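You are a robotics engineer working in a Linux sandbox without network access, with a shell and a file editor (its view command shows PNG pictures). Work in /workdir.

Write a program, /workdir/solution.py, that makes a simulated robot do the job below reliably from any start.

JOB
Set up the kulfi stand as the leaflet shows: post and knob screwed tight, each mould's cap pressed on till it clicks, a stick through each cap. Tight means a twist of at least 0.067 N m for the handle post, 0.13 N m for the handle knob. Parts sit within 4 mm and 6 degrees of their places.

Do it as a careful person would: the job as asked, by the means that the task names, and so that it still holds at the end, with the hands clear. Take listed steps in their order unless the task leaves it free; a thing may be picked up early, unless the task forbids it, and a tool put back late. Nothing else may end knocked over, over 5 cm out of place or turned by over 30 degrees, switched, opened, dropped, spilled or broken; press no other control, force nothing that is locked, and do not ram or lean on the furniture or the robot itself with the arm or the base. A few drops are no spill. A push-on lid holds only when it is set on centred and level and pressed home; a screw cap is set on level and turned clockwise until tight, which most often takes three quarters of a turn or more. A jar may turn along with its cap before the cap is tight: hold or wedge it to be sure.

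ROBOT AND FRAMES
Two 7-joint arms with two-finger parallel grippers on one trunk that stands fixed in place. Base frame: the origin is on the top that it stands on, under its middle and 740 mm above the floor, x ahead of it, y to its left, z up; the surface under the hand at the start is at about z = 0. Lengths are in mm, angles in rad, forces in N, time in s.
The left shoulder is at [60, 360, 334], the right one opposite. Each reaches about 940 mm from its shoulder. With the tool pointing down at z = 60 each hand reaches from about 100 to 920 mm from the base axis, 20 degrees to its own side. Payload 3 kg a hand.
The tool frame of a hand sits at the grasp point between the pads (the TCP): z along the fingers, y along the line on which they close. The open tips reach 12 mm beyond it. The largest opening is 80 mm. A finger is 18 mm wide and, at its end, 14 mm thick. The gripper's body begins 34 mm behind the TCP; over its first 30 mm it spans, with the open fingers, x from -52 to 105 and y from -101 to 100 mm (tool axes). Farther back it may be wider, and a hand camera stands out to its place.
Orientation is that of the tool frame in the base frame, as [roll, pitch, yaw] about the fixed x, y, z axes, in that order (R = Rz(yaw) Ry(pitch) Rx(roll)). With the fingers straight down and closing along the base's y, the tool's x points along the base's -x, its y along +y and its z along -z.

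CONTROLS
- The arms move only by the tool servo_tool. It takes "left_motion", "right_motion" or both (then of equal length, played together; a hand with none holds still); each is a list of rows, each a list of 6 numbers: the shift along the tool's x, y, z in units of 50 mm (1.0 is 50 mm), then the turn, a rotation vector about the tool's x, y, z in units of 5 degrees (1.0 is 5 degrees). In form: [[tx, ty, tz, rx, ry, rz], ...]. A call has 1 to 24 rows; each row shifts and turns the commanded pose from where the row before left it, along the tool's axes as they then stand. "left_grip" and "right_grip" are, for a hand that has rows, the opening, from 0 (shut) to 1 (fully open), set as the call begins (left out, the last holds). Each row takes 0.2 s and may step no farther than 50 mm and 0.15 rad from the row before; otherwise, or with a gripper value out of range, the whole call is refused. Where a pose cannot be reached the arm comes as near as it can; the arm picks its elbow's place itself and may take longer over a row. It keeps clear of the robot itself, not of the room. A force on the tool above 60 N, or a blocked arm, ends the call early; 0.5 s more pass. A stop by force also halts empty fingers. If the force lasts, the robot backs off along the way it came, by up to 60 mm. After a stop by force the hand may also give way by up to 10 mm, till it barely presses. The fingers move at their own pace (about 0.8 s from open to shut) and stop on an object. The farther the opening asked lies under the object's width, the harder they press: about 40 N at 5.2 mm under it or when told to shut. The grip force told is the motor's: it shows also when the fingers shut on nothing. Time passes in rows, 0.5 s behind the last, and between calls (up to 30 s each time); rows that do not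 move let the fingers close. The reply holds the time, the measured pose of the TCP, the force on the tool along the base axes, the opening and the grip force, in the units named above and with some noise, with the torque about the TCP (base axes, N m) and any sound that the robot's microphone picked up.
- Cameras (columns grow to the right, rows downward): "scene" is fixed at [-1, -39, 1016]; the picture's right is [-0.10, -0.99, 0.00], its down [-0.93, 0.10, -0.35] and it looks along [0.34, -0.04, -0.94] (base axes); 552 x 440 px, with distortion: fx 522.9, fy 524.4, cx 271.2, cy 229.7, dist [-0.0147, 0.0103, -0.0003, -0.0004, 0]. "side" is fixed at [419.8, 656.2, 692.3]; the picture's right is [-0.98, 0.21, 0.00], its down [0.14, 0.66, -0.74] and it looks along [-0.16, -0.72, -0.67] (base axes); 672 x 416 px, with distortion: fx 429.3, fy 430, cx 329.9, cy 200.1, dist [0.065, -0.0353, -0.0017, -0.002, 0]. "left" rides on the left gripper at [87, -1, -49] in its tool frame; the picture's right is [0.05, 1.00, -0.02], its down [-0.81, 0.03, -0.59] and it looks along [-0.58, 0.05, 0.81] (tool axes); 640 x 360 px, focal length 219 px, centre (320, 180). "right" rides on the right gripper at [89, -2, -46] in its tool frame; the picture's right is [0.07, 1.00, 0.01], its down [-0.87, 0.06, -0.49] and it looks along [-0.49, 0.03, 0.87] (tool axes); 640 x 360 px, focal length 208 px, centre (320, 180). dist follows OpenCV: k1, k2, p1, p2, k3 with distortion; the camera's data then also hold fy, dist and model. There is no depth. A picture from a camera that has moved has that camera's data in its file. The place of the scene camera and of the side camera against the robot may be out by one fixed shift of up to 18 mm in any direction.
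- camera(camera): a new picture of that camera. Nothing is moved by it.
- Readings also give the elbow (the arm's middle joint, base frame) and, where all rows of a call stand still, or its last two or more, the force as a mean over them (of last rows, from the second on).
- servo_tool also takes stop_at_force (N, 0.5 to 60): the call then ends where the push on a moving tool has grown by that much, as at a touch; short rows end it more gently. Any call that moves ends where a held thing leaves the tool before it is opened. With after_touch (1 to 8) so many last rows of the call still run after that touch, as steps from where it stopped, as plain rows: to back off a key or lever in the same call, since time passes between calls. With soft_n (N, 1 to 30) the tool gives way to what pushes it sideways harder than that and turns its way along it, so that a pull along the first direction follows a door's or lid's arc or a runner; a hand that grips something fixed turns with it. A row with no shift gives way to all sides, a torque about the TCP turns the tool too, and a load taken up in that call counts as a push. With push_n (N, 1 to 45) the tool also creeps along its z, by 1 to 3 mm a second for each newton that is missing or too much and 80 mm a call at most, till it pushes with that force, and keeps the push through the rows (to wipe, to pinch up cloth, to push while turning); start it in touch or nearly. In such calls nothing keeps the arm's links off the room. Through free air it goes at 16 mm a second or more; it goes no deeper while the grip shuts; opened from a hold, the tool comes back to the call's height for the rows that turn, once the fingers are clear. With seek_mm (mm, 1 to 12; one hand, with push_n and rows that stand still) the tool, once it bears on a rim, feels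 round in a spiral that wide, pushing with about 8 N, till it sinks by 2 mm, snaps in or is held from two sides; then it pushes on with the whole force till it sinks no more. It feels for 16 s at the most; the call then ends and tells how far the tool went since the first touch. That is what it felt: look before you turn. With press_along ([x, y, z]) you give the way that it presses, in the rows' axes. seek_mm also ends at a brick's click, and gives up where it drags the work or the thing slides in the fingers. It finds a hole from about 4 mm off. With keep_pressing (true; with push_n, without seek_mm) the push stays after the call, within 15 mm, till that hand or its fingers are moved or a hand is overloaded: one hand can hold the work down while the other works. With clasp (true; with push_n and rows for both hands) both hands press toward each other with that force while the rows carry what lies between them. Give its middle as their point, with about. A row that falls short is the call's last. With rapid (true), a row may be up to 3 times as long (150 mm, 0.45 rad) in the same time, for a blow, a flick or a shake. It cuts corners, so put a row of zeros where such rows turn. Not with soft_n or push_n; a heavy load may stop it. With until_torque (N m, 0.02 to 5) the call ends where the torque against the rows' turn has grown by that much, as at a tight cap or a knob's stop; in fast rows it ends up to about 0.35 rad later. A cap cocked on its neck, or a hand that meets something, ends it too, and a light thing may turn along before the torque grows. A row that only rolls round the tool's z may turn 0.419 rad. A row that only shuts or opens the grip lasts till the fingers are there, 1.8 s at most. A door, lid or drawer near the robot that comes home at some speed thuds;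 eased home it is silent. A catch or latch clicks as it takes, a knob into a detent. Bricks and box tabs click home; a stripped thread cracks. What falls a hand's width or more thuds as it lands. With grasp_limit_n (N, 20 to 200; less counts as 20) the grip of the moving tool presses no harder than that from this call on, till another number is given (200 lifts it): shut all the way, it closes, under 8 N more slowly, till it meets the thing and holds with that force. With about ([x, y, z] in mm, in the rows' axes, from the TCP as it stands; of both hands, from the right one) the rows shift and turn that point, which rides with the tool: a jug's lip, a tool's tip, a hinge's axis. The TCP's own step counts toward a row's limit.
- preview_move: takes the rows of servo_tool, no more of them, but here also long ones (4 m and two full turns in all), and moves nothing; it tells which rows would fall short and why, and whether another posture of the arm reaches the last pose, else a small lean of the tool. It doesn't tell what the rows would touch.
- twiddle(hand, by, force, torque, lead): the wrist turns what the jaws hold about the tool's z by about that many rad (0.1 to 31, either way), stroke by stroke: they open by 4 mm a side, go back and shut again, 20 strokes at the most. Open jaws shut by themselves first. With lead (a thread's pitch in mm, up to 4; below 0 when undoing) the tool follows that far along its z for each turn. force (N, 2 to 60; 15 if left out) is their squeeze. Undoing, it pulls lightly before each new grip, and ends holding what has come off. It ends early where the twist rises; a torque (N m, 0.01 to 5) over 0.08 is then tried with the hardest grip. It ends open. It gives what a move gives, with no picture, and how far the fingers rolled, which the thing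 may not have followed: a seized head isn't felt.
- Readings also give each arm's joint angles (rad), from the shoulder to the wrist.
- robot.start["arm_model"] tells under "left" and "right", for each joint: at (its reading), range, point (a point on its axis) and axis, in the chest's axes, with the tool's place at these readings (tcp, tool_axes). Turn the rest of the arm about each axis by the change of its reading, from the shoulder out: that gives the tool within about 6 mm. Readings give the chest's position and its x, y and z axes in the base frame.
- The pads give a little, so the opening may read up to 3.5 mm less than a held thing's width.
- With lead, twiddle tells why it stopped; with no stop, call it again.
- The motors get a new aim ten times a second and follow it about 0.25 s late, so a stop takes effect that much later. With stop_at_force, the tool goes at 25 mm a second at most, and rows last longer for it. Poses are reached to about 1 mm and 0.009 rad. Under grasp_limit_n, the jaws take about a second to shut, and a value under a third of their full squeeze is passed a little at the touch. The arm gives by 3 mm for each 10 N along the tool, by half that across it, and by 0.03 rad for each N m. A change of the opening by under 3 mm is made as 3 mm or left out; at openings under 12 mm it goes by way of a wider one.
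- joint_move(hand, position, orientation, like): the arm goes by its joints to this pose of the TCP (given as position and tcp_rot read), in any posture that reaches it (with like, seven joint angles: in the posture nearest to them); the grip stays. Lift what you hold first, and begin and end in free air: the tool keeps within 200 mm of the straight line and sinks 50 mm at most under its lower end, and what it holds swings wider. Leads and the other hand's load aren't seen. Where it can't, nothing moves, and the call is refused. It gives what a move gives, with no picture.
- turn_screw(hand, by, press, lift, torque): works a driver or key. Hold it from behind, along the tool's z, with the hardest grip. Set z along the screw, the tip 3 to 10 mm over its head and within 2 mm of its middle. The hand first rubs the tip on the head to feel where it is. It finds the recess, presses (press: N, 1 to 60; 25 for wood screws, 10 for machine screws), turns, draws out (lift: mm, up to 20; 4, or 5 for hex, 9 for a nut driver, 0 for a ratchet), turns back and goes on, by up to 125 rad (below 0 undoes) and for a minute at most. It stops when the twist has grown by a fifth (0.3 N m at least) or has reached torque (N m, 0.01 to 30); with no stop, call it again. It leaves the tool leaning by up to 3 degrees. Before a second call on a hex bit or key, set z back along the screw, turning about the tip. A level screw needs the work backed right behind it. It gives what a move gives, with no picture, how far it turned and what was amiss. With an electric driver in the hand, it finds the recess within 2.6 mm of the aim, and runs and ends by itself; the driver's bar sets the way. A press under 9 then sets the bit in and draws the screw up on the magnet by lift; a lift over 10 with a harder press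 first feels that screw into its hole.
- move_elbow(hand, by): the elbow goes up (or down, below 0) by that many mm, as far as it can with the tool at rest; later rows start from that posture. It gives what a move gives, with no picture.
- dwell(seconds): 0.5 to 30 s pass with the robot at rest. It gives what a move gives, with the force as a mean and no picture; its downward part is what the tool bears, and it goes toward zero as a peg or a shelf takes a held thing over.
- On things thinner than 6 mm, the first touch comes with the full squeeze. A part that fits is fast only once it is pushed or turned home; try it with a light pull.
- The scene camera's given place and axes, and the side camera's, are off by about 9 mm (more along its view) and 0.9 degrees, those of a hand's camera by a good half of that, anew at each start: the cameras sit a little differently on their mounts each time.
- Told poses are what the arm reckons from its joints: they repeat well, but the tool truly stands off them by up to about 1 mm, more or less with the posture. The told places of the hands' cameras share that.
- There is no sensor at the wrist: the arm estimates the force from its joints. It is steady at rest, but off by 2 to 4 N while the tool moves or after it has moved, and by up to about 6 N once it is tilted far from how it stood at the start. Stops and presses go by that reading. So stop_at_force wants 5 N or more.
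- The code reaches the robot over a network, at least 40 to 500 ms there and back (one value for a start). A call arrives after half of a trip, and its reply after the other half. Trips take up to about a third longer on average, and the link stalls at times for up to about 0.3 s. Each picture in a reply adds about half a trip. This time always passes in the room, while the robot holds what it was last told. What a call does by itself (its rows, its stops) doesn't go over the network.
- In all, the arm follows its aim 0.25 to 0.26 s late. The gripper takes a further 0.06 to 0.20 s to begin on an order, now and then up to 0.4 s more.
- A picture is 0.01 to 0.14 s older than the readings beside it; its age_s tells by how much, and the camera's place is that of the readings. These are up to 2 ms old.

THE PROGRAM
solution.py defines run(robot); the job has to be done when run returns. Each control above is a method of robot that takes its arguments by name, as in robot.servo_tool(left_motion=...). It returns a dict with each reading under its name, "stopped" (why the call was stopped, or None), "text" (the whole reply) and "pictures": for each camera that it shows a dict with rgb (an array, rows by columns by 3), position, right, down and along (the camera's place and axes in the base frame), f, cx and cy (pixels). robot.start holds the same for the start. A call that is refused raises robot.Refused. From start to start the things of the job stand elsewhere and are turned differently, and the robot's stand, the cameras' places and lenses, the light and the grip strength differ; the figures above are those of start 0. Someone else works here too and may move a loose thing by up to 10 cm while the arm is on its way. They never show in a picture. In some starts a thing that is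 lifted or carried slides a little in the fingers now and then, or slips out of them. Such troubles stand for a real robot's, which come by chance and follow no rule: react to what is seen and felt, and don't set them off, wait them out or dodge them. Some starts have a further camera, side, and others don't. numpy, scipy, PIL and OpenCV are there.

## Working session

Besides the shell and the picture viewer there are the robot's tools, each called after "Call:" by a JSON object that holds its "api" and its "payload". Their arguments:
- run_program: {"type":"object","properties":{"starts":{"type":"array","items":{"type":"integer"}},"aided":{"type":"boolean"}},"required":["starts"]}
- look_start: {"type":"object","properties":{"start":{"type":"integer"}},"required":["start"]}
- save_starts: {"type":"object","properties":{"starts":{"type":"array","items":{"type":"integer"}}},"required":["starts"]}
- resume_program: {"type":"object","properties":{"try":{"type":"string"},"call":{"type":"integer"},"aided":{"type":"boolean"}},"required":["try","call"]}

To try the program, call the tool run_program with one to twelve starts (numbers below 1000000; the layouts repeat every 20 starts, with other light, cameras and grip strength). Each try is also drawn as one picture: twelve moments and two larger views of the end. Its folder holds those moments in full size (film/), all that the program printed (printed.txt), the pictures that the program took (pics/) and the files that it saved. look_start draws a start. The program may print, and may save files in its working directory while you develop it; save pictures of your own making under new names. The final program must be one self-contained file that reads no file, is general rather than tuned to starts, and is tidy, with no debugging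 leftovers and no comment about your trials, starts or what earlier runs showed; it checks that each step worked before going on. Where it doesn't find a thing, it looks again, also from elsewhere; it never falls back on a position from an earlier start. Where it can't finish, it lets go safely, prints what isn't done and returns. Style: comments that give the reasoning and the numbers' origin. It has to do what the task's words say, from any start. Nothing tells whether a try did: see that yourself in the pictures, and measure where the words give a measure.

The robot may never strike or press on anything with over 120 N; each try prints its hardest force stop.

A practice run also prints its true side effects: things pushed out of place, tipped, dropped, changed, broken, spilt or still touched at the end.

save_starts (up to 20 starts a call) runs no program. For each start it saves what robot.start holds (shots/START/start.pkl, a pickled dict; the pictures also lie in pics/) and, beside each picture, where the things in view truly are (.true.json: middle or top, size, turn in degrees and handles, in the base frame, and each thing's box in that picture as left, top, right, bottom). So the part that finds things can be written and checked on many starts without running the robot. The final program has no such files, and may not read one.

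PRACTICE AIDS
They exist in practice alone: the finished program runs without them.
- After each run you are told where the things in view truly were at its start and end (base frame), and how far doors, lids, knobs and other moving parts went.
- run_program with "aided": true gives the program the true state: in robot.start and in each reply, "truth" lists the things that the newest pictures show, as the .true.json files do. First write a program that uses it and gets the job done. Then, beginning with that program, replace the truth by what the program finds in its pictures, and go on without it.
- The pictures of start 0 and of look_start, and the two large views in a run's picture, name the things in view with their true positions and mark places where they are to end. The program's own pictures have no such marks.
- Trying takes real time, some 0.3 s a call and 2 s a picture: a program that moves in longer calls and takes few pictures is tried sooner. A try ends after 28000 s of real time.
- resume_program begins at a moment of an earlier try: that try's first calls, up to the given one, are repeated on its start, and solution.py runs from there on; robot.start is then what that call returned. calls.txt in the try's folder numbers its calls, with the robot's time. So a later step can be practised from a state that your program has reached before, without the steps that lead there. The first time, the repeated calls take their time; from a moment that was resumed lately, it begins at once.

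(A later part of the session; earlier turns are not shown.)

```bash
cd /workdir; sed -n 1,420p dev/p3_job.py
```

```text
# ---- the job -------------------------------------------------------------------------------

# Heights at the kit's middle size. `grip`: of the TCP over the part's foot. `entry` and `home`:
# of its foot over the counter, where it can first touch the stand and where it belongs.
# `lean` is the one preferred; it takes the hand's body away from the knob.
Handling = namedtuple("Handling", "count grip entry home lean")
HANDLING = {POST: Handling(1, 66, 67, 56, 0.0), KNOB: Handling(1, 21, 142, 132, 0.0),
            MOULD: Handling(6, 82, 56, 8.5, 0.45), CAP: Handling(6, 13, 93.5, 85, 0.45),
            STICK: Handling(6, 120, 103, 12.3, 0.3)}
Grasp = namedtuple("Grasp", "cost placings posture pose")  # with no posture, the arm is upright
TIGHT = {POST: 0.067, KNOB: 0.13}   # N m, from the task
LOOSE_FIT = {POST: 5.5, KNOB: 3.0}  # how far they slip over their studs before the thread takes
BOARD = 8                           # thickness of the boards that most parts stand on
LEANS = (-0.45, -0.3, -0.15, 0.0, 0.1, 0.2, 0.3, 0.45, 0.6, 0.7, 0.8, 0.9, 1.0)
EYE, SIGHT = np.array([88, 0, -47]), 0.45  # a hand's camera, and the angle from the tool's z of its picture's upper middle
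ROLLS = np.linspace(-2.7, 2.7, 15)  # of the forearm, for parts in tight places
# Views (turn from the arm's bearing, lean, distance) so unlike that they show how a camera sits.
CALIBRATION_VIEWS = ((0, 0.6, 210), (1.3, 0.25, 210), (0, 0, 220), (-1.3, 0.35, 210), (-2.5, 0.25, 210), (-1, 0.45, 290))


class Job:
    def __init__(self, robot):
        self.robot, self.room = robot, Room()
        self.arms = self.left, self.right = Arm(robot, "left", self.room), Arm(robot, "right", self.room)
        self.left.other, self.right.other = self.right, self.left
        self.working, self.scale = self.left, np.ones(1)
        self.stand = Part(STAND, np.zeros(3), self.scale)
        self.loose = []    # parts seen on the counter
        self.fitted = {}   # parts on the stand, by (kind, seat)
        self.plans = {}    # placings already worked out
        self.failures = [] # (arm, rolled, place) of attempts to take a part that have failed
        self.searched = {} # how many parts of a kind were missing after the last full search
        self.bumps = []    # columns where the fingers met something that the pictures didn't show
        self.tried = []    # poses chosen for the part at hand; another attempt keeps away from them
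        self.placed = None # (arm, seat) of a part that has been set down but not checked yet
        self.undone = [f"{kind.name} {number + 1}" if handling.count > 1 else kind.name
                       for kind, handling in HANDLING.items() for number in range(handling.count)]

    @property
    def counter(self):
        return self.stand.position[2]

    def level(self, height):
        return self.counter + self.scale[0] * height

    def free_seats(self, kind):
        return [seat for seat in range(HANDLING[kind].count) if (kind, seat) not in self.fitted]

    def travel_height(self, arm):
        """Fingertips or load pass 15 over the knob, which at 157 is the highest thing of the kit."""
        hanging = np.linalg.norm(arm.held.place[:3]) + 3 if arm.held else 0
        return self.level(157) + max(hanging, 18) + 15

    def obstacles(self, but=None):
        parts = [part for part in (self.stand, *self.loose, *self.fitted.values()) if part is not but]
        # The robot keeps its hand about 90 from the axis of an arm's base; a cloth lies in the corner.
        fixed = [[*arm.base[:2], 88, 400] for arm in self.arms] + [[*self.room.place(330, -460)[:2], 100, 60]]
        return [column for part in parts for column in part.columns()] + fixed + Room.MAST + self.bumps

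    # ---- looking ---------------------------------------------------------------------------

    def use(self, arm):
        if arm is not self.working:
            self.park(self.working, self.stand.position)
            self.working = arm

    def park(self, arm, point):
        """Takes the whole arm 460 from the stand and the point; nearer, the robot keeps the other hand off them."""
        poses = arm.eased(np.array([[*(arm.base + reach * unit(yaw))[:2], 300, yaw, 0.2] for reach in (300, 440, 580)
                                    for yaw in arm.side * np.arange(-0.6, 1.3, 0.2)]))
        poses = poses[arm.upright(poses)[1] > -2]
        away = sum(np.min([span(arm.base + share * (poses[:, :3] - arm.base) - place) + 150 * (1 - share)
                           for share in (0.33, 0.66, 1)], 0).clip(max=460) for place in (self.stand.position, point))
        self.reach_any(arm, poses[np.argsort(0.1 * span(poses - arm.pose) - away)])

    def reach_any(self, arm, poses):
        """Goes to the first of the poses that it can; if none will do from here, from the open."""
        for again in (False, True) if len(poses) else ():
            if again:
                arm.cornered = True
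                self.get_clear(arm)
            for pose, in spaced([(pose,) for pose in poses], 45):
                try:
                    return arm.travel(pose, self.travel_height(arm), None if arm.held else 80)
                except NoWay:
                    continue
        raise NoWay(f"the {arm.name} arm has no way there")

    def view(self, arm):
        """A picture in which the load, if there is one, is measured and then blanked out."""
        view, part = arm.view(), arm.held
        if part:
            if part.kind in (MOULD, CAP, STICK):
                # Between the pads it can slide along x and z and swing about y.
                fit([view], [part], [(part.place, [2, 0.5, 2, 0.005, 0.03, 0.005])], (10, 4, 2))
            rims = [circle(part.kind.width / 2 + 1.5, height, 12)[0] for height in (-2, part.kind.height)]
            view.hide(part.at(np.concatenate(rims)))
        return view

    def look(self, arm, point, eye, earlier=(), turns=(-1.6, -0.8, 0, 0.8, 1.6), leans=(0, 0.3, 0.55)):
        """A picture with the point in its upper middle, clear of the fingers, from as near the
        wanted `eye` as the arm can go and not from where `earlier` ones were taken; or None."""
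        self.use(arm)
        eyes = grid(eye, 240, 30)
        poses = np.concatenate([np.c_[eyes, arm.bearing(eyes) + arm.side * turn, np.full(len(eyes), lean)]
                                for turn in turns for lean in leans])
        axes = tool_axes(poses)
        poses[:, :3] -= axes @ EYE
        poses[:, 2] = np.maximum(poses[:, 2], self.travel_height(arm))
        eyes = poses[:, :3] + axes @ EYE
        x, y, z = np.einsum("ni,nij->jn", point - eyes, axes)
        down, aside = np.arctan2(-x, z) - SIGHT, y / np.hypot(x, z)
        costs = span(eyes - eye) + 500 * down ** 2 + 100 * aside ** 2
        costs += 15 * np.abs(poses[:, 3] - arm.bearing(poses)) + 10 * np.abs(poses[:, 3] - arm.pose[3])
        for view in earlier:
            costs += 3 * np.maximum(80 - span(eyes - view.eye), 0)
        order = np.argsort(costs)
        poses = poses[order[(np.abs(down[order]) < 0.35) & (np.abs(aside[order]) < 0.7)]]
        try:
            self.reach_any(arm, poses[arm.upright(poses)[1] > 3])
        except NoWay:
            return None
        return self.view(arm)

    def look_round(self, arm, point, eyes=((-80, 75), (-80, -75), (45, 0))):
        """The eyes lie ahead and left of the point. Sticks stand in a row from left to right,
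        and would hide each other from an eye in line with it."""
        views = []
        for ahead, left in eyes:
            view = self.look(arm, point, point * [1, 1, 0] + self.room.axes @ [ahead, left, 290], views)
            views += [view] if view else []
        return views

    def find_stand(self):
        """A wide search ahead of the robot, and a second picture from above what it has found. The
        left hand does it: the right arm starts near the side wall, whose place isn't known yet."""
        start = self.robot.start["pictures"]
        yaw = counter_heading([View(start[name], np.zeros(6)) for name in ("scene", "left", "right")])
        self.room.anchor(np.array([260.0, 0, 0]), yaw)
        for left in (0, 200, -200):
            seen = Part(STAND, [290, left, -5], self.scale)
            for reach, step, turns, sizes in ((240, 4, 8, 5), (45, 3, 12, 6)):
                view = self.look(self.left, seen.position + 50 * UP, seen.position + 280 * UP) or self.left.view()
                seen = find_empty_stand(view, grid(seen.position, reach, step), np.arange(turns) * np.pi / 3 / turns,
                                        np.linspace(0.9, 1.1, sizes), 0.85 * step)
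            if seen.likeness > STAND.least and self.room.gap(seen.position) > 0:
                self.stand.place[:], self.scale[:] = seen.place, seen.scale
                return self.room.anchor(seen.position * [1, 1, 0], yaw)
        raise Trouble("the stand was not found")

    def calibrate(self, arm):
        """A hand's camera sits some 5 mm and half a degree off its told place. Things that stand
        still must stay put whichever way the hand is turned, and that gives the correction."""
        stand, mount_spread = self.stand, [6, 6, 6, 0.01, 0.01, 0.01]
        arm.mount[:] = 0
        hub, views, matches = stand.at(50 * UP), [], []
        for turn, lean, distance in CALIBRATION_VIEWS:
            back = -tool_axes(np.array([0, 0, 0, arm.bearing(hub) + arm.side * turn, lean - SIGHT]))[:, 2]
            view = self.look(arm, hub, hub + distance * back, turns=[turn], leans=[lean])
            seen = view and find_empty_stand(view, grid(stand.position, 32, 2), stand.place[5] + np.linspace(-0.06, 0.06, 4),
                                             self.scale + np.linspace(-0.06, 0.06, 7), 2)
            if seen and seen.likeness > 0.7 * STAND.least:
                fit([view], [seen], [(seen.place, [3, 3, 10, 0, 0, 0.03])], (3, 2))
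                views.append(view)
                matches.append(match(view, seen, 2)._replace(part=stand))
        if len(views) < 4:
            raise Trouble("the stand shows in too few pictures")
        free = [(arm.mount, mount_spread), (stand.place, [20, 20, 10, 0, 0, 0.1]), (self.scale, 0.05)]
        adjust(matches, [(array, array.copy(), spread) for array, spread in free], 2)
        if max(np.median(np.abs(misfit(found))) for found in matches) > 2:
            raise Trouble("the pictures of the stand don't agree")
        # Highlights wander on the stand; the plain edges of moulds and caps make it exact.
        side = self.room.place(0, arm.side * 240) + self.counter * UP
        more = views + self.look_round(arm, side, ((-90, 95), (-90, -95), (80, 0)))
        self.note(more, side, 480, (MOULD, CAP))
        marks, self.loose = self.loose, []
        fit(more, marks if len(marks) > 3 else marks + [stand], [(arm.mount, mount_spread)]
            + [(part.place, [5, 5, 5, 0.05 * (part.kind is CAP), 0.05 * (part.kind is CAP), 0]) for part in marks], (3, 2, 2))
        fit(views, [stand], free[1:], (4, 2, 2))

    def get_bearings(self):
        self.find_stand()
        self.calibrate(self.right)
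        self.calibrate(self.left)

    def wanted(self, kind):
        """How many parts of this kind should still be on the counter."""
        return len(self.free_seats(kind)) - sum(arm.held.kind is kind for arm in self.arms if arm.held)

    def ground(self, middle, reach, step):
        """Places where a part may stand. The leaflet shows printed parts, and the robot has round
        things of its own, so these are left out."""
        feet = grid([*middle[:2], self.counter], reach, step, (0, BOARD))
        taken = [self.stand.columns()[0]] + [[*arm.base[:2], 85, 400] for arm in self.arms]
        return feet[(self.room.gap(feet) > 0) & (gap_to_columns(feet, taken) > 0)]

    def note(self, views, middle, reach, kinds=tuple(HANDLING)):
        """Renews what is known of the loose parts round this place."""
        for kind in kinds:
            parts = spot(views, kind, self.scale, self.ground(middle, reach, 2.5)) if self.wanted(kind) else []
            for old in (part for part in self.loose if part.kind is kind):
                same = [new for new in parts if span(new.position - old.position) < 12]
                if same and same[0].likeness > 0.85 * old.likeness:
                    continue
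                # A poorer sighting doesn't replace a better one, and only a good look shows that it is gone.
                if in_sight(views, old) < 1.9 or still_there(views, old):
                    parts = [part for part in parts if part not in same] + [old]
            parts.sort(key=lambda part: -part.likeness)
            self.loose = [part for part in self.loose if part.kind is not kind] + parts[:self.wanted(kind)]

    def survey(self, arm, middle):
        views = self.look_round(arm, middle)
        if len(views) < 2:
            raise NoWay(f"the {arm.name} hand can't look there")
        self.note(views, middle, 230)
        return views

    def search(self, kind):
        """Looks over the counter, patch by patch, till all parts of this kind are plainly seen."""
        def missing():
            return self.wanted(kind) - sum(part.kind is kind and part.likeness > kind.least + 0.1 for part in self.loose)
        side = -1 if kind in (CAP, STICK) else 1
        for left in side * np.array([250, 420, 60, -250]):
            for ahead in (-40, -190, 110) if kind in TIGHT else (110, -40, -190):
                if missing() <= min(self.searched.get(kind, 0), max(self.wanted(kind) - 1, 0)):
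                    return
                middle = self.room.place(ahead, left) + UP * kind.height / 2
                try:
                    self.survey(self.left if left > 0 else self.right, middle)
                except NoWay:
                    continue
        self.searched[kind] = missing()

    def marks(self):
        """What shows of the stand and of the parts on it."""
        tops = [self.fitted.get((CAP, seat)) or self.fitted.get((MOULD, seat)) for seat in range(6)]
        tops = [part for part in tops if part]
        return tops if len(tops) > 2 else tops + [self.stand]

    def track_stand(self, views):
        """Finds the stand anew, and tells how far its seats have moved."""
        stand, before, place = self.stand, self.stand.at(SEATS), self.stand.place.copy()
        for reach, step, turns in ((4, 2, range(-30, 30, 2)), (130, 3.5, range(-44, 45, 4))):
            if views and align(views, stand, self.marks(), grid(place[:3], reach, step), place[5] + np.radians(turns)) > 1:
                fit(views, self.marks(), [(stand.place, [3, 3, 0, 0, 0, 0.05])], (4, 2, 2))
                return span(stand.at(SEATS) - before).max()
        stand.place[:] = place
        raise Trouble("the stand is not to be seen")

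    def inspect(self, arm, eyes=((-10, 55), (-10, -55))):
        views = self.look_round(arm, self.stand.at(70 * UP), eyes)
        self.track_stand(views)
        return views

    # ---- planning --------------------------------------------------------------------------

    def seat_foot(self, kind, seat):
        """Where the part's foot belongs, in the stand's axes: on the axis of what it goes onto."""
        under = self.fitted.get(({CAP: MOULD, STICK: CAP}.get(kind), seat))
        middle = under.place if under else self.scale * SEATS[seat] * (kind is MOULD)
        return np.array([*middle[:2], self.scale[0] * HANDLING[kind].home])

    def stances(self, arm, point, lean, opening, columns, lift, sweep=0.0, step=7.5):
        """Poses at the point, of every yaw that the arm and the things around allow, and their costs."""
        turns = np.radians(np.arange(-210, 211, step))
        poses = np.array([[*point, arm.bearing(point) + turn, lean] for turn in turns])
        joints, slack = arm.upright(poses)
        good = slack > 0
        for moved in (shifted(poses, up=lift / 2), shifted(poses, up=lift), shifted(poses, turn=-sweep)):
            if good.any() and (moved != poses).any():
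                good[good] = arm.upright(moved[good])[1] > 0
        poses, turns, joints = poses[good], turns[good], joints[good]
        gaps = clearance(poses, opening, columns)
        costs = self.risk(poses, gaps) + 0.5 * np.abs(turns - sweep / 2) + 3 * joints[:, 4] ** 2
        return poses[gaps > 0], costs[gaps > 0]

    def rolled_stances(self, arm, point, lean, opening, columns):
        """The same with the forearm rolled, which is only worth it where all else is awkward; and their joint angles."""
        poses = np.array([[*point, yaw, lean] for yaw in np.radians(np.arange(0, 360, 5))])
        gaps = clearance(poses, opening, columns)
        poses, gaps = (np.repeat(values[gaps > 0], len(ROLLS), 0) for values in (poses, gaps))
        if not len(poses):
            return poses, gaps, []
        joints, slack = arm.rolled(poses, np.resize(ROLLS, len(poses)))
        poses, good = arm.on_lap(poses, joints), slack > 0
        return poses[good], (self.risk(poses, gaps) + 30 - np.minimum(slack, 20) / 2)[good], joints[good]

    def risk(self, poses, gaps):
        """Room for the hand counts, up to 9 mm of it, and so does being like a pose that has failed."""
        alike = [np.abs((poses - pose) / [20, 20, 40, 0.4, 0.12]).max(1) < 1 for pose in self.tried]
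        return 0.5 * np.maximum(9 - gaps, 0) ** 2 + 8 * sum(alike)

    def can_reach(self, arm, pose, lift, opening, columns):
        """On its way the hand keeps 5 from things, or nearly as much as it has at its end."""
        hover = arm.hover(pose, lift)
        way = np.r_[arm.way_to(hover, self.travel_height(arm)), line(hover, pose, 12)]
        gaps = clearance(np.concatenate([line(a, b, 8 if b[2] < a[2] - 1 else 48) for a, b in zip(way, way[1:])]), opening, columns)
        return gaps.min() > min(5, max(gaps[-1] - 1, 0)) and arm.can_follow(way) and arm.robot_can_follow(way)

    def placings(self, arm, kind, lean):
        """(cost, seat, pose) for setting such a part on the stand, the cheapest first."""
        key = arm, kind, lean, len(self.loose), len(self.fitted), len(self.tried), self.stand.place.tobytes()
        if key in self.plans:
            return self.plans[key]
        options, width = [], self.scale[0] * kind.width
        for seat in self.free_seats(kind):
            foot = self.stand.position + self.stand.axes @ self.seat_foot(kind, seat)
            poses, costs = self.stances(arm, foot + self.grip_height(kind, lean) * UP, lean, release_opening(width),
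                                        self.obstacles(), self.level(165) - foot[2], 0.9 * (kind in TIGHT))
            options += [(cost, seat, pose) for cost, pose in zip(costs, poses)]
        self.plans[key] = cheapest_first(options)
        return self.plans[key]

    def choose_seat(self, arm, kind, options):
        """Of the seats that are fairly easy to serve, the one nearest the arm's base comes first:
        it leaves the fewest stances, and its neighbours would take some of those away."""
        def urgency(option):
            return option[0] + 0.08 * span(option[2][:3] - arm.base)
        for _, seat, pose in spaced(sorted(options, key=urgency)):
            if self.can_reach(arm, pose, 30, release_opening(self.scale[0] * kind.width), self.obstacles()):
                return seat, pose
        return None

    def highest_grip(self, kind, lean):
        """The fingertips have to reach 7 down the part's wall."""
        return self.scale[0] * kind.high - 7 + 12 * np.cos(lean) + 9 * abs(np.sin(lean))

    def grip_height(self, kind, lean):
        """At least so high that the fingertips stay 2 over the part's foot, and the rest of the hand 4."""
        x, z = hand_rods(0).T[:2]
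        return max(self.scale[0] * HANDLING[kind].grip, np.max(z * np.cos(lean) - x * np.sin(lean) + np.where(z > -30, 2, 4)))

    def grasps(self, arm, part, columns, rolled, views=()):
        """Unlike ways to take the part, the cheapest first. The placings that follow keep its lean."""
        options, low, opening = [], part.kind in (KNOB, CAP), part.width + 12
        for lean in (lean for lean in LEANS if self.grip_height(part.kind, lean) < self.highest_grip(part.kind, lean)):
            point = part.position + self.grip_height(part.kind, lean) * part.axes[:, 2]
            if rolled:
                poses, costs, postures = self.rolled_stances(arm, point, lean, opening, columns)
            else:
                # Low parts lie between tall ones, so their yaws are tried finely; tall ones stand in sockets.
                poses, costs = self.stances(arm, point, lean, opening, columns, 0 if low else 28, step=2.5 if low else 7.5)
                postures = [None] * len(poses)
            if len(poses):
                placings = self.placings(arm, part.kind, lean)
                costs += 0.7 * placings[0][0] if placings else 45
                costs += 6 * abs(lean - HANDLING[part.kind].lean) + 80 * np.abs(tool_axes(poses)[:, :, 1] @ part.axes[:, 2])
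                if low and views:
                    costs += 25 * darkness_beside(views, part, poses[:, 3])
                options += [Grasp(cost, placings, posture, pose) for cost, posture, pose in zip(costs, postures, poses)]
        return spaced(cheapest_first(options))

    def choose_part(self, kind):
        """The arm, whether it rolls its forearm, and the part. The most awkward part goes first, while
        there are seats to choose from; one that has failed goes last."""
        choices = []
        for part in (part for part in self.loose if part.kind is kind):
            failed = [(arm, rolled) for arm, rolled, place in self.failures if span(place - part.position) < 8]
            near = min(self.arms, key=lambda arm: span(part.position - arm.base) + 150 * (arm is not self.working))
            ways, columns = [], self.obstacles(but=part)
            # The far arm and rolled postures are only worked out where all before them cost over `worth`.
            for arm, rolled, extra, worth in ((near, False, 0, 0), (near.other, False, 8, 20),
                                              (near, True, 0, 28), (near.other, True, 0, 28)):
                if all(way[0] > worth for way in ways):
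                    ways += [(grasp.cost + extra + 12 * failed.count((arm, rolled)), arm, rolled)
                             for grasp in self.grasps(arm, part, columns, rolled)[:1]]
            if ways:
                cost, arm, rolled = cheapest_first(ways)[0]
                choices.append((100 * (len(failed) // 2) + 5 * (arm is not self.working) - cost, arm, rolled, part))
        if not choices:
            raise Trouble(f"no {kind.name} was found that a hand can get at")
        return cheapest_first(choices)[0][1:]

    def way_in(self, arm, grasp, part, columns):
        """(joint angles to swing through, pose to start from) for a rolled posture, () for an upright
        one, and None if the arm can't get there."""
        opening, lift = part.width + 12, hover_height(part, grasp.pose)
        if grasp.posture is None:
            return () if self.can_reach(arm, grasp.pose, lift, opening, columns) else None
        top, joints = arm.lift(grasp.posture, grasp.pose, columns, opening)
        found = top[2] > grasp.pose[2] + max(lift, 28) and arm.way_out(joints, self.obstacles(), self.travel_height(arm))
        return (found[0][::-1], found[1]) if found and self.can_reach(arm, found[1], 0, opening, columns) else None

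    def choose_grasp(self, arm, rolled, part, views):
        """The best pose to take the part that also suits a free seat, and the way in; or None."""
        columns, unfit = self.obstacles(but=part), set()
        for kind in SOCKETS if part.kind in (KNOB, CAP) else ():
            sockets = spot(views, kind, self.scale, grid([*part.position[:2], self.level(BOARD)], 140, 2.5))
            columns += [socket.columns()[0] for socket in sockets if span(socket.position - part.position) > part.width / 2 + 3]
        for grasp in self.grasps(arm, part, columns, rolled, views):
            if grasp.pose[4] not in unfit and (way := self.way_in(arm, grasp, part, columns)) is not None:
                if self.choose_seat(arm, part.kind, grasp.placings):
                    return grasp.pose, way
                unfit.add(grasp.pose[4])
        if not unfit:
            self.failures += self.failures[-1:] * 2
            raise Trouble(f"the {arm.name} hand can't get at a {part.kind.name} that way")
        return None

    # ---- handling --------------------------------------------------------------------------

    def nearest(self, kind, point):
        parts = [part for part in self.loose if part.kind is kind and span(part.position - point) < 60]
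        if not parts:
            raise Trouble(f"a {kind.name} is no longer where it was")
        return min(parts, key=lambda part: span(part.position - point))

    def take(self, kind):
        """Picks up a part of this kind, once the tall things that stand round it are known."""
        self.search(STICK if kind in (CAP, STICK) else MOULD)
        self.search(kind)
        arm, rolled, part = self.choose_part(kind)
        self.failures.append((arm, rolled, part.position))
        self.use(arm)
        if span(part.position - arm.other.base) < span(part.position - arm.base):
            self.park(arm.other, part.position)
        views = self.survey(arm, part.at(UP * kind.height / 2))
        part = self.nearest(kind, part.position)
```

```bash
cd /workdir; sed -n 421,790p dev/p3_job.py; cat dev/hooks.txt; cat dev/hook.py; cat dev/build
```

```text
        pose, way = self.choose_grasp(arm, rolled, part, views) or self.turn_stand(arm, kind)
        self.tried.append(pose)
        expected, lift = part.position, hover_height(part, pose)
        hover = shifted(pose, up=lift) if way else arm.hover(pose, lift)
        arm.travel(way[1] if way else hover, self.travel_height(arm), part.width + 12)
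        if way:
            if not (arm.swing(way[0]) and arm.robot_can_follow(line(arm.pose, pose, 10))):
                raise NoWay(f"the {arm.name} arm can't roll its forearm there")
            arm.move(hover, 10, rest=1)

        # A last look from just above it: someone may have moved it while the hand was on its way.
        view = arm.view()
        if not still_there([view], part):
            raise Trouble(f"a {kind.name} is no longer where it was")
        refine(views + [view], part)
        pose, hover = shifted([pose, hover], part.position - expected)
        arm.settle(hover)
        # A finger may land on the board beside a part; 2.5 of its wall are still enough for a grip.
        if arm.feel(np.r_[line(arm.aim, pose, 6), [pose]]) and \
                arm.pose[2] > min(pose[2] + BOARD, part.position[2] + self.highest_grip(kind, pose[4]) + 4.5):
            self.bumps += [[*(arm.position + side * arm.axes[:, 1] * (arm.opening / 2 + 7))[:2], 7, arm.pose[2] - 8]
                           for side in (-1, 1)]
            raise Trouble(f"the hand met something beside a {kind.name}")
        arm.grip(0)
        if not holds(arm, part.width):
            raise Trouble(f"the grip missed a {kind.name}")
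        self.loose.remove(part)
        arm.held, arm.source, self.bumps = part.held_by(arm), arm.pose, []
        # The flat pads centre the part between them and square it to their faces.
        arm.held.place[1] = 0
        arm.held.rest_axes = tool_axes(np.array([0, 0, 0, 0, upright_lean(arm.held)])).T
        arm.move(hover if kind in (KNOB, CAP) else shifted(arm.pose, up=28), 12)
        return arm

    def get_clear(self, arm):
        arm.break_out(self.obstacles(), self.travel_height(arm))
        arm.rise(self.travel_height(arm))

    def bring(self, arm, again):
        """Carries the load to just over a free seat; returns the seat and the pose that seats it."""
        part, kind = arm.held, arm.held.kind
        self.get_clear(arm)
        # A hand that leans far sees too little of the stand as it comes down, so it looks first.
        look_first = again or upright_lean(part) > 0.75
        if look_first:
            self.inspect(arm)
        seat, pose = self.choose_seat(arm, kind, self.placings(arm, kind, upright_lean(part))) or self.turn_stand(arm, kind)
        self.tried.append(pose)

        def seated():
            home = np.array([0, 0, 0, pose[3], upright_lean(part)])
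            foot = self.stand.position + self.stand.axes @ self.seat_foot(kind, seat)
            return shifted(home, foot - tool_axes(home) @ part.place[:3])

        def check():
            view, known = self.view(arm), self.stand.place.copy()
            if not look_first and self.track_stand([view]) > (7 if self.stand in self.marks() else 3):
                raise Trouble("the stand has been moved")
            if self.stand in self.marks():
                # One slanting picture of the bare, shiny stand is worth less than two from above.
                self.stand.place[:] = known

        high = shifted(seated(), up=self.level(163) - self.level(HANDLING[kind].home))
        arm.travel(high, self.travel_height(arm))
        arm.straighten()
        check()
        over = self.scale[0] * (HANDLING[kind].entry - HANDLING[kind].home)
        arm.move(shifted(seated(), up=over + 14), 25, rest=1)
        check()
        arm.settle(shifted(seated(), up=over + 8))
        return seat, seated()

    def lower(self, arm, home, beyond):
        """Goes down till something bears, the last 6 mm slowly; tells how far over `home` that was."""
        slow = shifted(home, up=6)
        way = line(slow, shifted(home, up=-beyond), 2)
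        if not arm.feel(np.r_[line(arm.aim, slow, 5), way] if arm.aim[2] > slow[2] else way):
            raise Trouble("the hand met nothing where the stand should be")
        return arm.pose[2] - home[2]

    def let_go(self, arm):
        """Opens only a little, for the neighbours stand close, and draws straight up."""
        arm.grip(release_opening(arm.opening))
        arm.held = None
        arm.move(shifted(arm.pose, up=45), 15)

    def start_thread(self, arm, home):
        """Slips post or knob over its stud and gives it a first turn, so that it stays there."""
        kind = arm.held.kind
        stud_top = self.scale[0] * (HANDLING[kind].entry - HANDLING[kind].home)
        slipped = shifted(home, up=stud_top - self.scale[0] * LOOSE_FIT[kind])
        enough, heights = 0.6 * LOOSE_FIT[kind], []
        sideways = tool_axes(home)[:, 1]
        for shift in [0, 5 * sideways, 0, *(2 * unit(np.arange(6) * np.pi / 3))]:
            if heights:
                arm.move(shifted(arm.pose, up=10))
                arm.settle(shifted(slipped, shift, up=arm.pose[2] - slipped[2]))
            heights.append(self.lower(arm, shifted(slipped, shift), 16))
            # If it has slid in the fingers, a touch beside the hole tells where the stud's top is.
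            if heights[-1] < (LOOSE_FIT[kind] if len(heights) < 3 else heights[1]) - enough:
                arm.move(shifted(arm.pose, up=-2, turn=-0.9), turn=0.08, pressing=True)
                arm.move(shifted(arm.aim, up=2))
                return self.let_go(arm)
        raise Trouble(f"the {kind.name} did not find its stud")

    def press_home(self, arm):
        """Pushes on till the cap clicks, which may take 42 N. Each mm of the arm's give adds about
        3 N; it also gives to the side, which the aim makes up for."""
        touch, rest = arm.pose, arm.push
        while arm.push - rest < 46 and touch[2] - arm.aim[2] < 24:
            step = 4 if arm.push - rest < 30 else 2
            arm.move(shifted(arm.aim, (touch - arm.pose)[:3] * [1, 1, 0], up=-step), 2, rest=2, pressing=True)
            if "snap" in arm.heard:
                break
        arm.move(shifted(touch, up=min(arm.pose[2] - touch[2], 0)), 4)

    def press_cap(self, arm, home):
        arm.heard = ""
        if self.lower(arm, home, 14) > 7:
            raise Trouble("a cap met the mould's rim")
        self.press_home(arm)
        self.let_go(arm)
        # For a cap too stiff for the pads' friction, the shut fingertips push on its boss.
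        boss = shifted(home, up=self.level(HANDLING[CAP].home + CAP.height) + self.grip_height(CAP, home[4]) - 2 - home[2])
        for _ in range(2):
            if "snap" not in arm.heard:
                arm.settle(shifted(boss, up=20))
                arm.grip(0)
                self.lower(arm, boss, 10)
                self.press_home(arm)
                arm.move(shifted(boss, up=30), 8)
        if "snap" not in arm.heard:
            print("A cap was pressed with over 42 N, but no click was heard.")

    def place(self, kind):
        """Takes a part of this kind, unless a hand still holds one, and sets it on the stand."""
        holder = next((arm for arm in self.arms if arm.held), None)
        arm = holder or self.take(kind)
        seat, home = self.bring(arm, bool(holder))
        self.placed = arm, seat
        if kind in TIGHT:
            self.start_thread(arm, home)
        elif kind is CAP:
            self.press_cap(arm, home)
        elif self.lower(arm, home, 16) > 6:
            raise Trouble(f"a {kind.name} did not go in")
        else:
            self.let_go(arm)

    def confirm(self, kind, arm, seat):
        """Sees that the part sits where it belongs; if it doesn't show, from other sides as well."""
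        foot = self.seat_foot(kind, seat)
        for eyes in (((-10, 55), (-10, -55)), ((70, 40), (-80, 0), (50, -60))):
            part = self.fitted[kind, seat] = Part(STICK_END if kind is STICK else kind, foot, self.scale, self.stand)
            views = self.inspect(arm, eyes)
            if kind in TIGHT:
                return self.tighten(kind)
            refine(views, part, 2)
            if part.likeness > 0.7 * part.kind.least and np.linalg.norm(part.place[:3] - foot) < 6:
                return True
        return False

    def add(self, kind):
        """Puts one more part of this kind on the stand; a new attempt goes on where the last one ended."""
        if not self.placed or self.placed[0].held:
            self.place(kind)
        seat, confirmed = self.placed[1], self.confirm(kind, *self.placed)
        self.placed = None
        if not confirmed:
            del self.fitted[kind, seat]
            raise Trouble(f"a {kind.name} is not in its place")
        self.tried = []
        self.undone.pop(0)

    # ---- screwing --------------------------------------------------------------------------

    def over_handle(self, kind):
        """Brings a free hand, open and upright, round post or knob. Returns the arm, the pose from
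        which it can turn farthest clockwise, and how far that is."""
        for arm in sorted((arm for arm in self.arms if not arm.held), key=lambda arm: arm is not self.working):
            point = self.stand.at(UP * (HANDLING[kind].home + HANDLING[kind].grip + 2))
            yaws = self.stances(arm, point, 0.0, 50, self.obstacles(self.fitted[kind, 0]), 60)[0][:, 3]
            yaws = max(np.split(yaws, np.flatnonzero(np.diff(yaws) > 0.2) + 1), key=len)[1:-1]
            if len(yaws) < 12:
                continue
            if arm is not self.working:
                self.inspect(arm)
            pose = np.array([*self.stand.position[:2], point[2], yaws[-1], 0])
            arm.travel(shifted(pose, up=50), self.travel_height(arm), self.scale[0] * kind.width + 16)
            arm.settle(shifted(pose, up=45))
            if arm.feel(np.r_[line(arm.aim, pose, 6), [pose]]):
                raise Trouble(f"the fingers met the {kind.name}")
            for stroke in np.arange(min(yaws[-1] - yaws[0], 4.7), 0.6, -0.6):
                if arm.robot_can_follow(line(pose, shifted(pose, up=-8, turn=-stroke), turn=0.2)):
                    arm.settle(pose, pressing=False)
                    arm.aim, arm.aim_axes = pose, tool_axes(pose)
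                    return arm, pose, stroke
            arm.move(shifted(pose, up=50))
        raise NoWay(f"no hand can turn the {kind.name}")

    def tighten(self, kind):
        """Screws the part down in strokes; False if it isn't on its stud. Left alone the stand spins
        along at under 0.1 N m, so the hand also presses it on the counter: 6 mm of the arm's give
        are 15 N, which hold about 0.4 N m. That it slips beyond this spares the thread."""
        arm, pose, stroke = self.over_handle(kind)
        width, depth, turned = self.scale[0] * kind.width, 6, 0.0

        def turn(by, pace, **stop):
            """One stroke. The twist read after letting go is the reading's own offset."""
            arm.grip(0, pressing=True)
            if not holds(arm, width):
                raise Trouble(f"the grip missed the {kind.name}")
            arm.move(shifted(pose, up=-depth), 4, pressing=True)
            stopped = arm.move(shifted(pose, up=-depth, turn=-by), turn=pace, pressing=True, **stop)
            twist, yaw = arm.twist, arm.aim[3]
            arm.move(shifted(arm.aim, up=pose[2] - arm.aim[2]), 8, pressing=True)
            arm.grip(width + 12, pressing=True)
            twist -= arm.twist
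            arm.move(np.array([*pose[:3], yaw, 0]), pressing=True)
            arm.move(pose, turn=0.38, pressing=True)
            return stopped, twist, pose[3] - yaw

        def is_tight():
            """Short, slow strokes. One twist is read to about 0.07 N m, so each has to exceed what is
            asked, and together they have to do so by four times that."""
            excess = 0.0
            while excess < 0.3:
                over = turn(0.3, 0.03)[1] - TIGHT[kind]
                if over < 0.02:
                    return False
                excess += over
            return True

        arm.grip(0, pressing=True)
        if arm.opening < width / 2:
            return False
        # Either thread takes about seven turns at the most.
        while turned < 12 * 2 * np.pi:
            stopped, twist, by = turn(stroke, 0.2, until_torque=0.3)
            turned += max(by, 2)
            if stopped or twist > 0.15:
                if is_tight():
                    arm.move(shifted(pose, up=50))
                    self.inspect(arm)
                    return True
                depth = min(depth + 1.5, 12)
            if abs(arm.joints[2]) > 0.8:
                # The elbow has crept sideways with the strokes.
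                arm.move(shifted(pose, up=50))
                self.get_clear(arm)
                arm, pose, stroke = self.over_handle(kind)
        raise Trouble(f"the {kind.name} does not get tight")

    def turn_stand(self, server, kind):
        """Turns the stand by its knob till a free seat is on the far side from that arm, where
        every lean suits it, and ends the attempt. Clockwise keeps the knob tight."""
        if kind not in TIGHT:
            seats = heading(self.stand.at(SEATS[self.free_seats(kind)]) - self.stand.position)
            angle = np.min((seats - server.bearing(self.stand.position) - 0.5) % (2 * np.pi)) + 0.5
            arm, pose, stroke = self.over_handle(KNOB)
            turned = shifted(pose, turn=-min(stroke, angle))
            arm.grip(0, pressing=True)
            arm.move(turned, turn=0.1, rest=1, pressing=True)
            self.stand.place[5] += turned[3] - pose[3]
            self.let_go(arm)
            self.inspect(arm)
        raise Trouble("no free seat was within reach")

    # ---- the whole -------------------------------------------------------------------------

    def recover(self):
        """Gets the working hand up into free air, with its load if it still has it."""
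        arm = self.working
        arm.relax()
        if arm.held and not holds(arm, arm.held.width):
            arm.held = None
        if not arm.held and arm.squeeze > 5:
            arm.grip(release_opening(arm.opening))
        self.get_clear(arm)

    def persist(self, step, *arguments, attempts=10):
        """Tries the step till it works; False if it doesn't."""
        for attempt in range(attempts):
            try:
                if attempt:
                    self.recover()
                step(*arguments)
                return True
            except (Trouble, self.robot.Refused) as trouble:
                print(f"Setback: {trouble}")
                self.working.cornered |= isinstance(trouble, NoWay)
        return False

    def assemble(self):
        """The leaflet's steps in its order."""
        return self.persist(self.get_bearings, attempts=4) and \
            all(self.persist(self.add, kind) for kind, handling in HANDLING.items() for _ in range(handling.count))

    def withdraw(self):
        """Sets what a hand still holds back where it came from, and takes the hands away."""
        for arm in self.arms:
            if arm.held:
                self.use(arm)
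                arm.travel(arm.hover(arm.source, 30), self.travel_height(arm))
                arm.feel(line(arm.aim, shifted(arm.source, up=-3), 5))
                self.let_go(arm)
        self.park(self.working, self.stand.position)


def release_opening(width):
    """Under 12 mm the gripper opens by way of a wider opening."""
    return max(width + 6, 14)


def hover_height(part, pose):
    """How far over the grasping pose the fingertips are 10 clear of the part."""
    return part.at(UP * part.kind.height)[2] - pose[2] + 22


def holds(arm, width):
    """The pads give, so the opening reads up to 3.5 under a thing's width."""
    return max(width - 5, 1.5) < arm.opening < width + 3


def still_there(views, part):
    return likeness(views, part, grid(part.position, 2, 1)).max() > 0.7 * part.kind.least


def upright_lean(held):
    """The lean at which the hand holds this load upright."""
    axis = held.holder.axes.T @ held.axes[:, 2]
    return np.arctan2(axis[0], -axis[2])


def spaced(options, apart=20, most=24):
    """The first options (..., pose) that aren't nearly the same as one before them."""
    kept = []
    for option in options:
        if all(np.abs((option[-1] - other[-1]) / [apart, apart, apart, 0.2, 0.05]).max() > 1 for other in kept):
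            kept.append(option)
            if len(kept) == most:
                break
    return kept


def darkness_beside(views, part, yaws):
    """How much darker than the rest of its surroundings it is where the fingers would come down.
    What is in their way down there is dark: the edge of a board or base plate, an empty socket."""
    def ground(yaws):
        patch = np.array([[x, y * (part.width / 2 + out)] for x in (-12, 0, 12) for y in (-1, 1) for out in (7, 15, 22)])
        points = part.position + patch[:, :1] * unit(yaws)[:, None] + patch[:, 1:] * unit(yaws + np.pi / 2)[:, None]
        colours = np.ma.masked_invalid([view.colour(view.pixels(points)) for view in views])
        return colours.mean(0).filled(colours.mean())
    pale = np.percentile(ground(np.arange(12) * np.pi / 12), 75, axis=(0, 1))
    return np.clip(2.5 * (0.85 - (ground(yaws) / pale).min(-1)), 0, 1).mean(1)


def run(robot):
    job = Job(robot)
    if not job.assemble():
        print("Not done:", ", ".join(job.undone))
        job.persist(job.recover, attempts=2)
    job.persist(job.withdraw, attempts=3)
_res = lambda s, r, *a: _short(r)
_wrap(Job, 'find_stand', 1, lambda s, r: f'{s.stand.place} {s.scale} {_err(s.stand)} room {np.degrees(heading(s.room.axes[:, 0])):.0f}')
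_wrap(Job, 'calibrate', 1, lambda s, r, a: f'{a.mount * [1, 1, 1, 57, 57, 57]} {s.stand.place} {s.scale[0]:.3f} {_err(s.stand)}\n     {_loose(s)}')
_wrap(Job, 'add', 1)
_wrap(Job, 'confirm', 0, lambda s, r, k, a, n: f'{s.fitted[k, n].likeness:.2f} off {s.fitted[k, n].place[:3] - s.seat_foot(k, n)} {_err(s.fitted[k, n])} {r}')
_wrap(Job, 'survey', 0, lambda s, r, *a: f'{len(r)} ' + _loose(s))
_wrap(Job, 'choose_part', 0, _res)
_wrap(Job, 'take', 0, lambda s, r, *a: f'open {r.opening:.1f} w {r.held.width:.1f} held {r.held.place}')
_wrap(Job, 'nearest', 0, lambda s, r, *a: f'{r.place} {r.likeness:.2f} {_err(r)}')
_wrap(Job, 'choose_grasp', 0, lambda s, r, *a: f'{r[0]} {"ROLLED " + str(r[1][0][-1]) if r[1] else ""}' if r else 'None')
_wrap(Job, 'bring', 0, lambda s, r, a, g: f'{_short(r)} held {a.held.place * [1, 1, 1, 57, 57, 57]}')
_wrap(Job, 'track_stand', 0, lambda s, r, a: f'{r:.2f} {s.stand.place[[0, 1, 2, 5]] * [1, 1, 1, 57.3]} {_err(s.stand)}')
for _n in ('lower', 'over_handle'): _wrap(Job, _n, 0, _res)
for _n in ('tighten', 'turn_stand', 'recover', 'withdraw'): _wrap(Job, _n, 1)
_wrap(Job, 'press_home', 1)
_wrap(Arm, 'way_out', 0, lambda s, r, *a: f'{s.name} {r and len(r[0])}')
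_wrap(Arm, 'swing', 0, lambda s, r, w: f'{r} {s.joints}')
_play = Arm.play
def _checked_play(arm, poses, *a, **k):
    q = arm.joints[None]
    for p in poses: q = arm.solve(q, p[None])[0]
    r = _play(arm, poses, *a, **k)
    if not r and np.abs(q[0] - arm.joints).max() > 0.12: log('   joints off', arm.name, poses[-1], q[0], arm.joints)
    return r
Arm.play = _checked_play
_rcf = Arm.robot_can_follow
def _told_rcf(arm, poses):
    r = _rcf(arm, poses)
    if not r: log('   robot says no', arm.name, poses[-1], str(_S['rec'][-1][2] if isinstance(_S['rec'][-1][2], str) else _S['rec'][-1][2]['text']).split('short:')[-1].replace(', ', ',')[:150])
    return r
Arm.robot_can_follow = _told_rcf


# ======== development hook ========
import pickle, time, traceback, functools
np.set_printoptions(precision=2, suppress=True, linewidth=220)
_LOG = open('log.txt', 'w'); _S = dict(clock=0, n=0, truth=[], rec=[], job=None, depth=0)
def log(*a): print(f"[{_S['n']} {_S['clock']:.0f}s]", *a, file=_LOG, flush=True)
class _Spy:
    def __init__(s, robot): s._r = robot; s.start = robot.start; s.Refused = robot.Refused; _S['rec'].append(('start', {}, robot.start))
    def __getattr__(s, name):
        f = getattr(s._r, name)
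        def call(**k):
            try: d = f(**k)
            except s.Refused as e:
                _S['rec'].append((name, k, str(e))); log('REFUSED', name, e); raise
            _S['n'] += 1; _S['clock'] = d.get('clock', _S['clock'])
            if d.get('truth'): _S['truth'] = d['truth']
            e = dict(d)
            if e.get('pictures'): e['pictures'] = {c: dict(p, rgb=cv2.imencode('.png', p['rgb'], [cv2.IMWRITE_PNG_COMPRESSION, 1])[1] if _KEEP else None) for c, p in e['pictures'].items()}
            _S['rec'].append((name, k, e))
            if d.get('stopped'): log('   stopped:', str(d['stopped'])[:110])
            if d.get('heard'): log('   heard:', d['heard'])
            return d
        return call
_KEEP = False
def _short(x):
    if isinstance(x, Arm): return x.name
    if isinstance(x, Kind): return x.name
    if isinstance(x, Part): return f'{x.kind.name}{x.position}'
    if isinstance(x, View): return 'V'
    if isinstance(x, list) and len(x) > 8: return '..'
    if isinstance(x, (list, tuple)): return '(' + ','.join(_short(y) for y in x[:4]) + ')'
    if isinstance(x, np.ndarray) and x.ndim > 1: return str(x[-1])
    if isinstance(x, float): return f'{x:.2f}'
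    return str(x)
def _wrap(cls, name, before=False, after=None):
    f = getattr(cls, name)
    @functools.wraps(f)
    def g(self, *a, **k):
        if before: log('>', name, *map(_short, a))
        try: r = f(self, *a, **k)
        except Trouble as e:
            if not hasattr(e, 'told'):
                e.told = 1; log('!! TROUBLE', e, 'in', '/'.join(fr.name for fr in traceback.extract_tb(e.__traceback__) if fr.name != 'g'))
            raise
        if after: log('<', name, *map(_short, a), '=', after(self, r, *a))
        return r
    setattr(cls, name, g)
_NAMES = {'stand': 'kulfi stand', 'mould': 'kulfi mould', 'stick': 'kulfi stick', 'post': 'handle post', 'knob': 'handle knob', 'cap': 'kulfi mould cap'}
def _err(part):
    c = part.at(UP * (33.5 if part.kind is STAND else part.kind.height / 2))
    T = [t for t in _S['truth'] if t['name'] == _NAMES[part.kind.name] and span(c - t['centre']) < 30]
    return '' if not T else 'err' + str((c - min(T, key=lambda t: span(c - t['centre']))['centre']).round(1))
def _loose(job):
    return ' | '.join(f'{k.name} ' + ' '.join(f'({p.position[0]:.0f},{p.position[1]:.0f},{p.position[2]:.0f}:{p.likeness:.2f})' for p in job.loose if p.kind is k) for k in HANDLING if any(p.kind is k for p in job.loose))
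exec(_HOOKS)
_run = run
def run(robot):
    t = time.time()
    try: _run(_Spy(robot))
    except Exception: log(traceback.format_exc()); raise
    finally:
        log('END real', round(time.time() - t), 'cpu', round(time.process_time()), 'pics', sum(r[0] == 'camera' for r in _S['rec']))
        pickle.dump(_S['rec'], open('rec.pkl', 'wb'))
#!/bin/bash
# build [final]
cd /workdir/dev; cat p1_motion.py p2_vision.py p3_job.py > /tmp/w/lib.py
if [ "$1" = final ]; then cp /tmp/w/lib.py ../solution.py; else
{ cat /tmp/w/lib.py; echo; echo "_HOOKS = r'''"; cat hooks.txt; echo "'''"; cat hook.py; } > ../solution.py; fi
python3 -m py_compile ../solution.py && (python3 -m pyflakes /tmp/w/lib.py 2>/dev/null; wc -l /tmp/w/lib.py)
rm -rf ../__pycache__
```

```bash
cd /workdir; cat dev/tr; cat /tmp/w/ed.py; cat /tmp/w/st.py; grep -n "stick" runs/036_start65/log.txt | grep -v survey | cut -c1-220 | head -40
```

```text
#!/bin/bash
# tr RUNPREFIX [pattern] [cols]
for D in /workdir/runs/$1*; do echo "== $(basename $D) $(tail -1 $D/log.txt)"; grep -E "${2:-TROUBLE|joints off|says no|REFUSED|thud|push_cap|turn_stand}" $D/log.txt | sed 's/  */ /g; s/\[ /[/g; s/ \]/]/g' | cut -c1-${3:-170} | awk '{k=$3$4$5$6$7$8; if (c[k]++<2) print}' | head -${4:-12}; done
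import re
def sub(f, a, b):
    s = open(f).read(); assert s.count(a) == 1, (f, s.count(a), a[:70]); open(f, 'w').write(s.replace(a, b))
def put(f, name, new, indent='    '):
    """replace a whole function"""
    s = open(f).read(); m = re.search(rf'^{indent}def {name}\(.*?(?=\n+(?:{indent}(?:def |# ----|@)|\S)|\n*\Z)', s, re.S | re.M); assert m, name
    new = new.strip('\n')
    open(f, 'w').write(s[:m.start()] + new + s[m.end():] if new else s[:m.start()] + s[m.end():].lstrip('\n'))
P1, P2, P3 = ('/workdir/dev/' + n for n in ('p1_motion.py', 'p2_vision.py', 'p3_job.py'))
import sys,re; sys.path.insert(0,'/workdir/dev')
import numpy as np, replay, lib as M
from scipy.spatial.transform import Rotation as R
np.set_printoptions(precision=1,suppress=True,linewidth=220)
for run in sys.argv[1:]:
    rec=[r for r in replay.load(run)[1:] if not isinstance(r[2],str)]
    L=open(replay.folder(run)+'/log.txt').read().split('\n'); on=False; print(run)
    for i,l in enumerate(L):
        if '> add stick' in l: on=True
        if on and '< bring' in l:
            n=int(l[1:].split()[0]); held=np.array(l.split('held [')[1].strip(' ]').split(),float)
            d=[r[2] for r in rec[:n] if r[0]=='camera'][-1]; h='right' if 'bring right' in l else 'left'
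            k=max(i for i,r in enumerate(rec[:n]) if r[0]=='camera'); b=rec[k-1][2]; p=np.array(b[h+'_position']); A=R.from_euler('xyz',b[h+'_tcp_rot']).as_matrix()
            T=[t for t in d['truth'] if t['name']=='kulfi stick']; t=min(T,key=lambda t:np.linalg.norm(t['centre']-p))
            m=min((t for t in d['truth'] if t['name']=='kulfi mould'),key=lambda t:M.span(t['centre']-p))
            low=[x for x in L[i:i+8] if '< lower' in x]; e=rec[n-1][2]; p2=np.array(e[h+'_position']); A2=R.from_euler('xyz',e[h+'_tcp_rot']).as_matrix()
            c=A2@((t['centre']-p)@A); yaw=M.heading(A2[:,1])-np.pi/2; F=np.stack([M.unit(yaw),M.unit(yaw+np.pi/2),M.UP])
            print(n,'true mid-TCP',F@c,'est foot-TCP',F@A2@held[:3],'TCP-mould',(F@(p2-m['centre']))[:2],'size',t['size'],{k:v for k,v in t.items() if k not in('name','centre','size','box','yaw')},low[0].split('=')[-1] if low else '')
254:[984 1724s] > add stick
255:[984 1724s] < choose_part stick = (right,False,stick[ 463.88 -286.54    3.76])
257:[994 1742s] < nearest stick [ 463.88 -286.54    3.76] = [ 464.02 -286.95    3.03    0.      0.      0.  ] 0.59 err[ 0.   0.1 -1.9]
258:[996 1742s] < choose_grasp right False stick[ 464.02 -286.95    3.03] (V,V,V) = [ 464.02 -286.95  126.91    0.05    0.3 ] 
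259:[1005 1759s] < take stick = open 6.1 w 6.2 held [-36.74   0.   118.64   0.     0.     0.  ]
267:[1026 1794s] < confirm stick right 4 = 0.28 off [ 0.67 -0.08 -0.24] err[ 1.9 -0.7  0.2] True
268:[1026 1794s] > add stick
269:[1026 1794s] < choose_part stick = (right,False,stick[ 461.5  -410.53    3.18])
271:[1037 1816s] < nearest stick [ 461.5  -410.53    3.18] = [ 461.58 -410.59    2.62    0.      0.      0.  ] 0.53 err[-0.4  0.4 -2.3]
272:[1039 1816s] < choose_grasp right False stick[ 461.58 -410.59    2.62] (V,V,V) = [ 461.58 -410.59  126.5     0.01    0.3 ] 
273:[1046 1830s] < take stick = open 6.1 w 6.2 held [-37.06   0.   119.     0.     0.     0.  ]
281:[1069 1871s] < confirm stick right 3 = 0.82 off [-0.23 -0.29 -2.87] err[ 0.8  0.1 -2.5] True
282:[1069 1871s] > add stick
283:[1069 1871s] < choose_part stick = (right,False,stick[ 462.32 -369.33    3.93])
285:[1080 1891s] < nearest stick [ 462.32 -369.33    3.93] = [ 462.32 -369.33    3.93    0.      0.      0.  ] 0.59 err[-0.7 -0.3 -1. ]
286:[1082 1891s] < choose_grasp right False stick[ 462.32 -369.33    3.93] (V,V,V) = [ 462.32 -369.33  127.81   -0.02    0.3 ] 
287:[1092 1911s] < take stick = open 6.1 w 6.2 held [-36.5    0.   119.05   0.     0.     0.  ]
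295:[1115 1949s] < confirm stick right 2 = 0.82 off [-0.65  0.15 -2.89] err[ 0.1  0.1 -2.5] True
296:[1115 1949s] > add stick
297:[1115 1949s] < choose_part stick = (right,False,stick[ 463.04 -327.77    2.14])
299:[1126 1969s] < nearest stick [ 463.04 -327.77    2.14] = [ 463.28 -327.72    2.02    0.      0.      0.  ] 0.49 err[ 0.3  0.3 -2.9]
300:[1128 1969s] < choose_grasp right False stick[ 463.28 -327.72    2.02] (V,V,V) = [ 463.28 -327.72  125.9     0.08    0.3 ] 
301:[1136 1985s] < take stick = open 4.6 w 6.2 held [-37.57   0.   118.2    0.     0.     0.  ]
308:[1149 2007s] !! TROUBLE a stick did not go in in add/place
310:[1151 2011s] > add stick
316:[1167 2034s] !! TROUBLE a stick did not go in in add/place
318:[1169 2038s] > add stick
324:[1184 2062s] !! TROUBLE a stick did not go in in add/place
326:[1186 2066s] > add stick
338:[1209 2104s] !! TROUBLE a stick did not go in in add/place
340:[1211 2108s] > add stick
347:[1230 2138s] !! TROUBLE a stick did not go in in add/place
349:[1232 2142s] > add stick
355:[1248 2164s] !! TROUBLE a stick did not go in in add/place
357:[1250 2168s] > add stick
367:[1271 2196s] !! TROUBLE a stick did not go in in add/place
369:[1273 2200s] > add stick
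374:[1292 2231s] > add stick
379:[1309 2259s] > add stick
```

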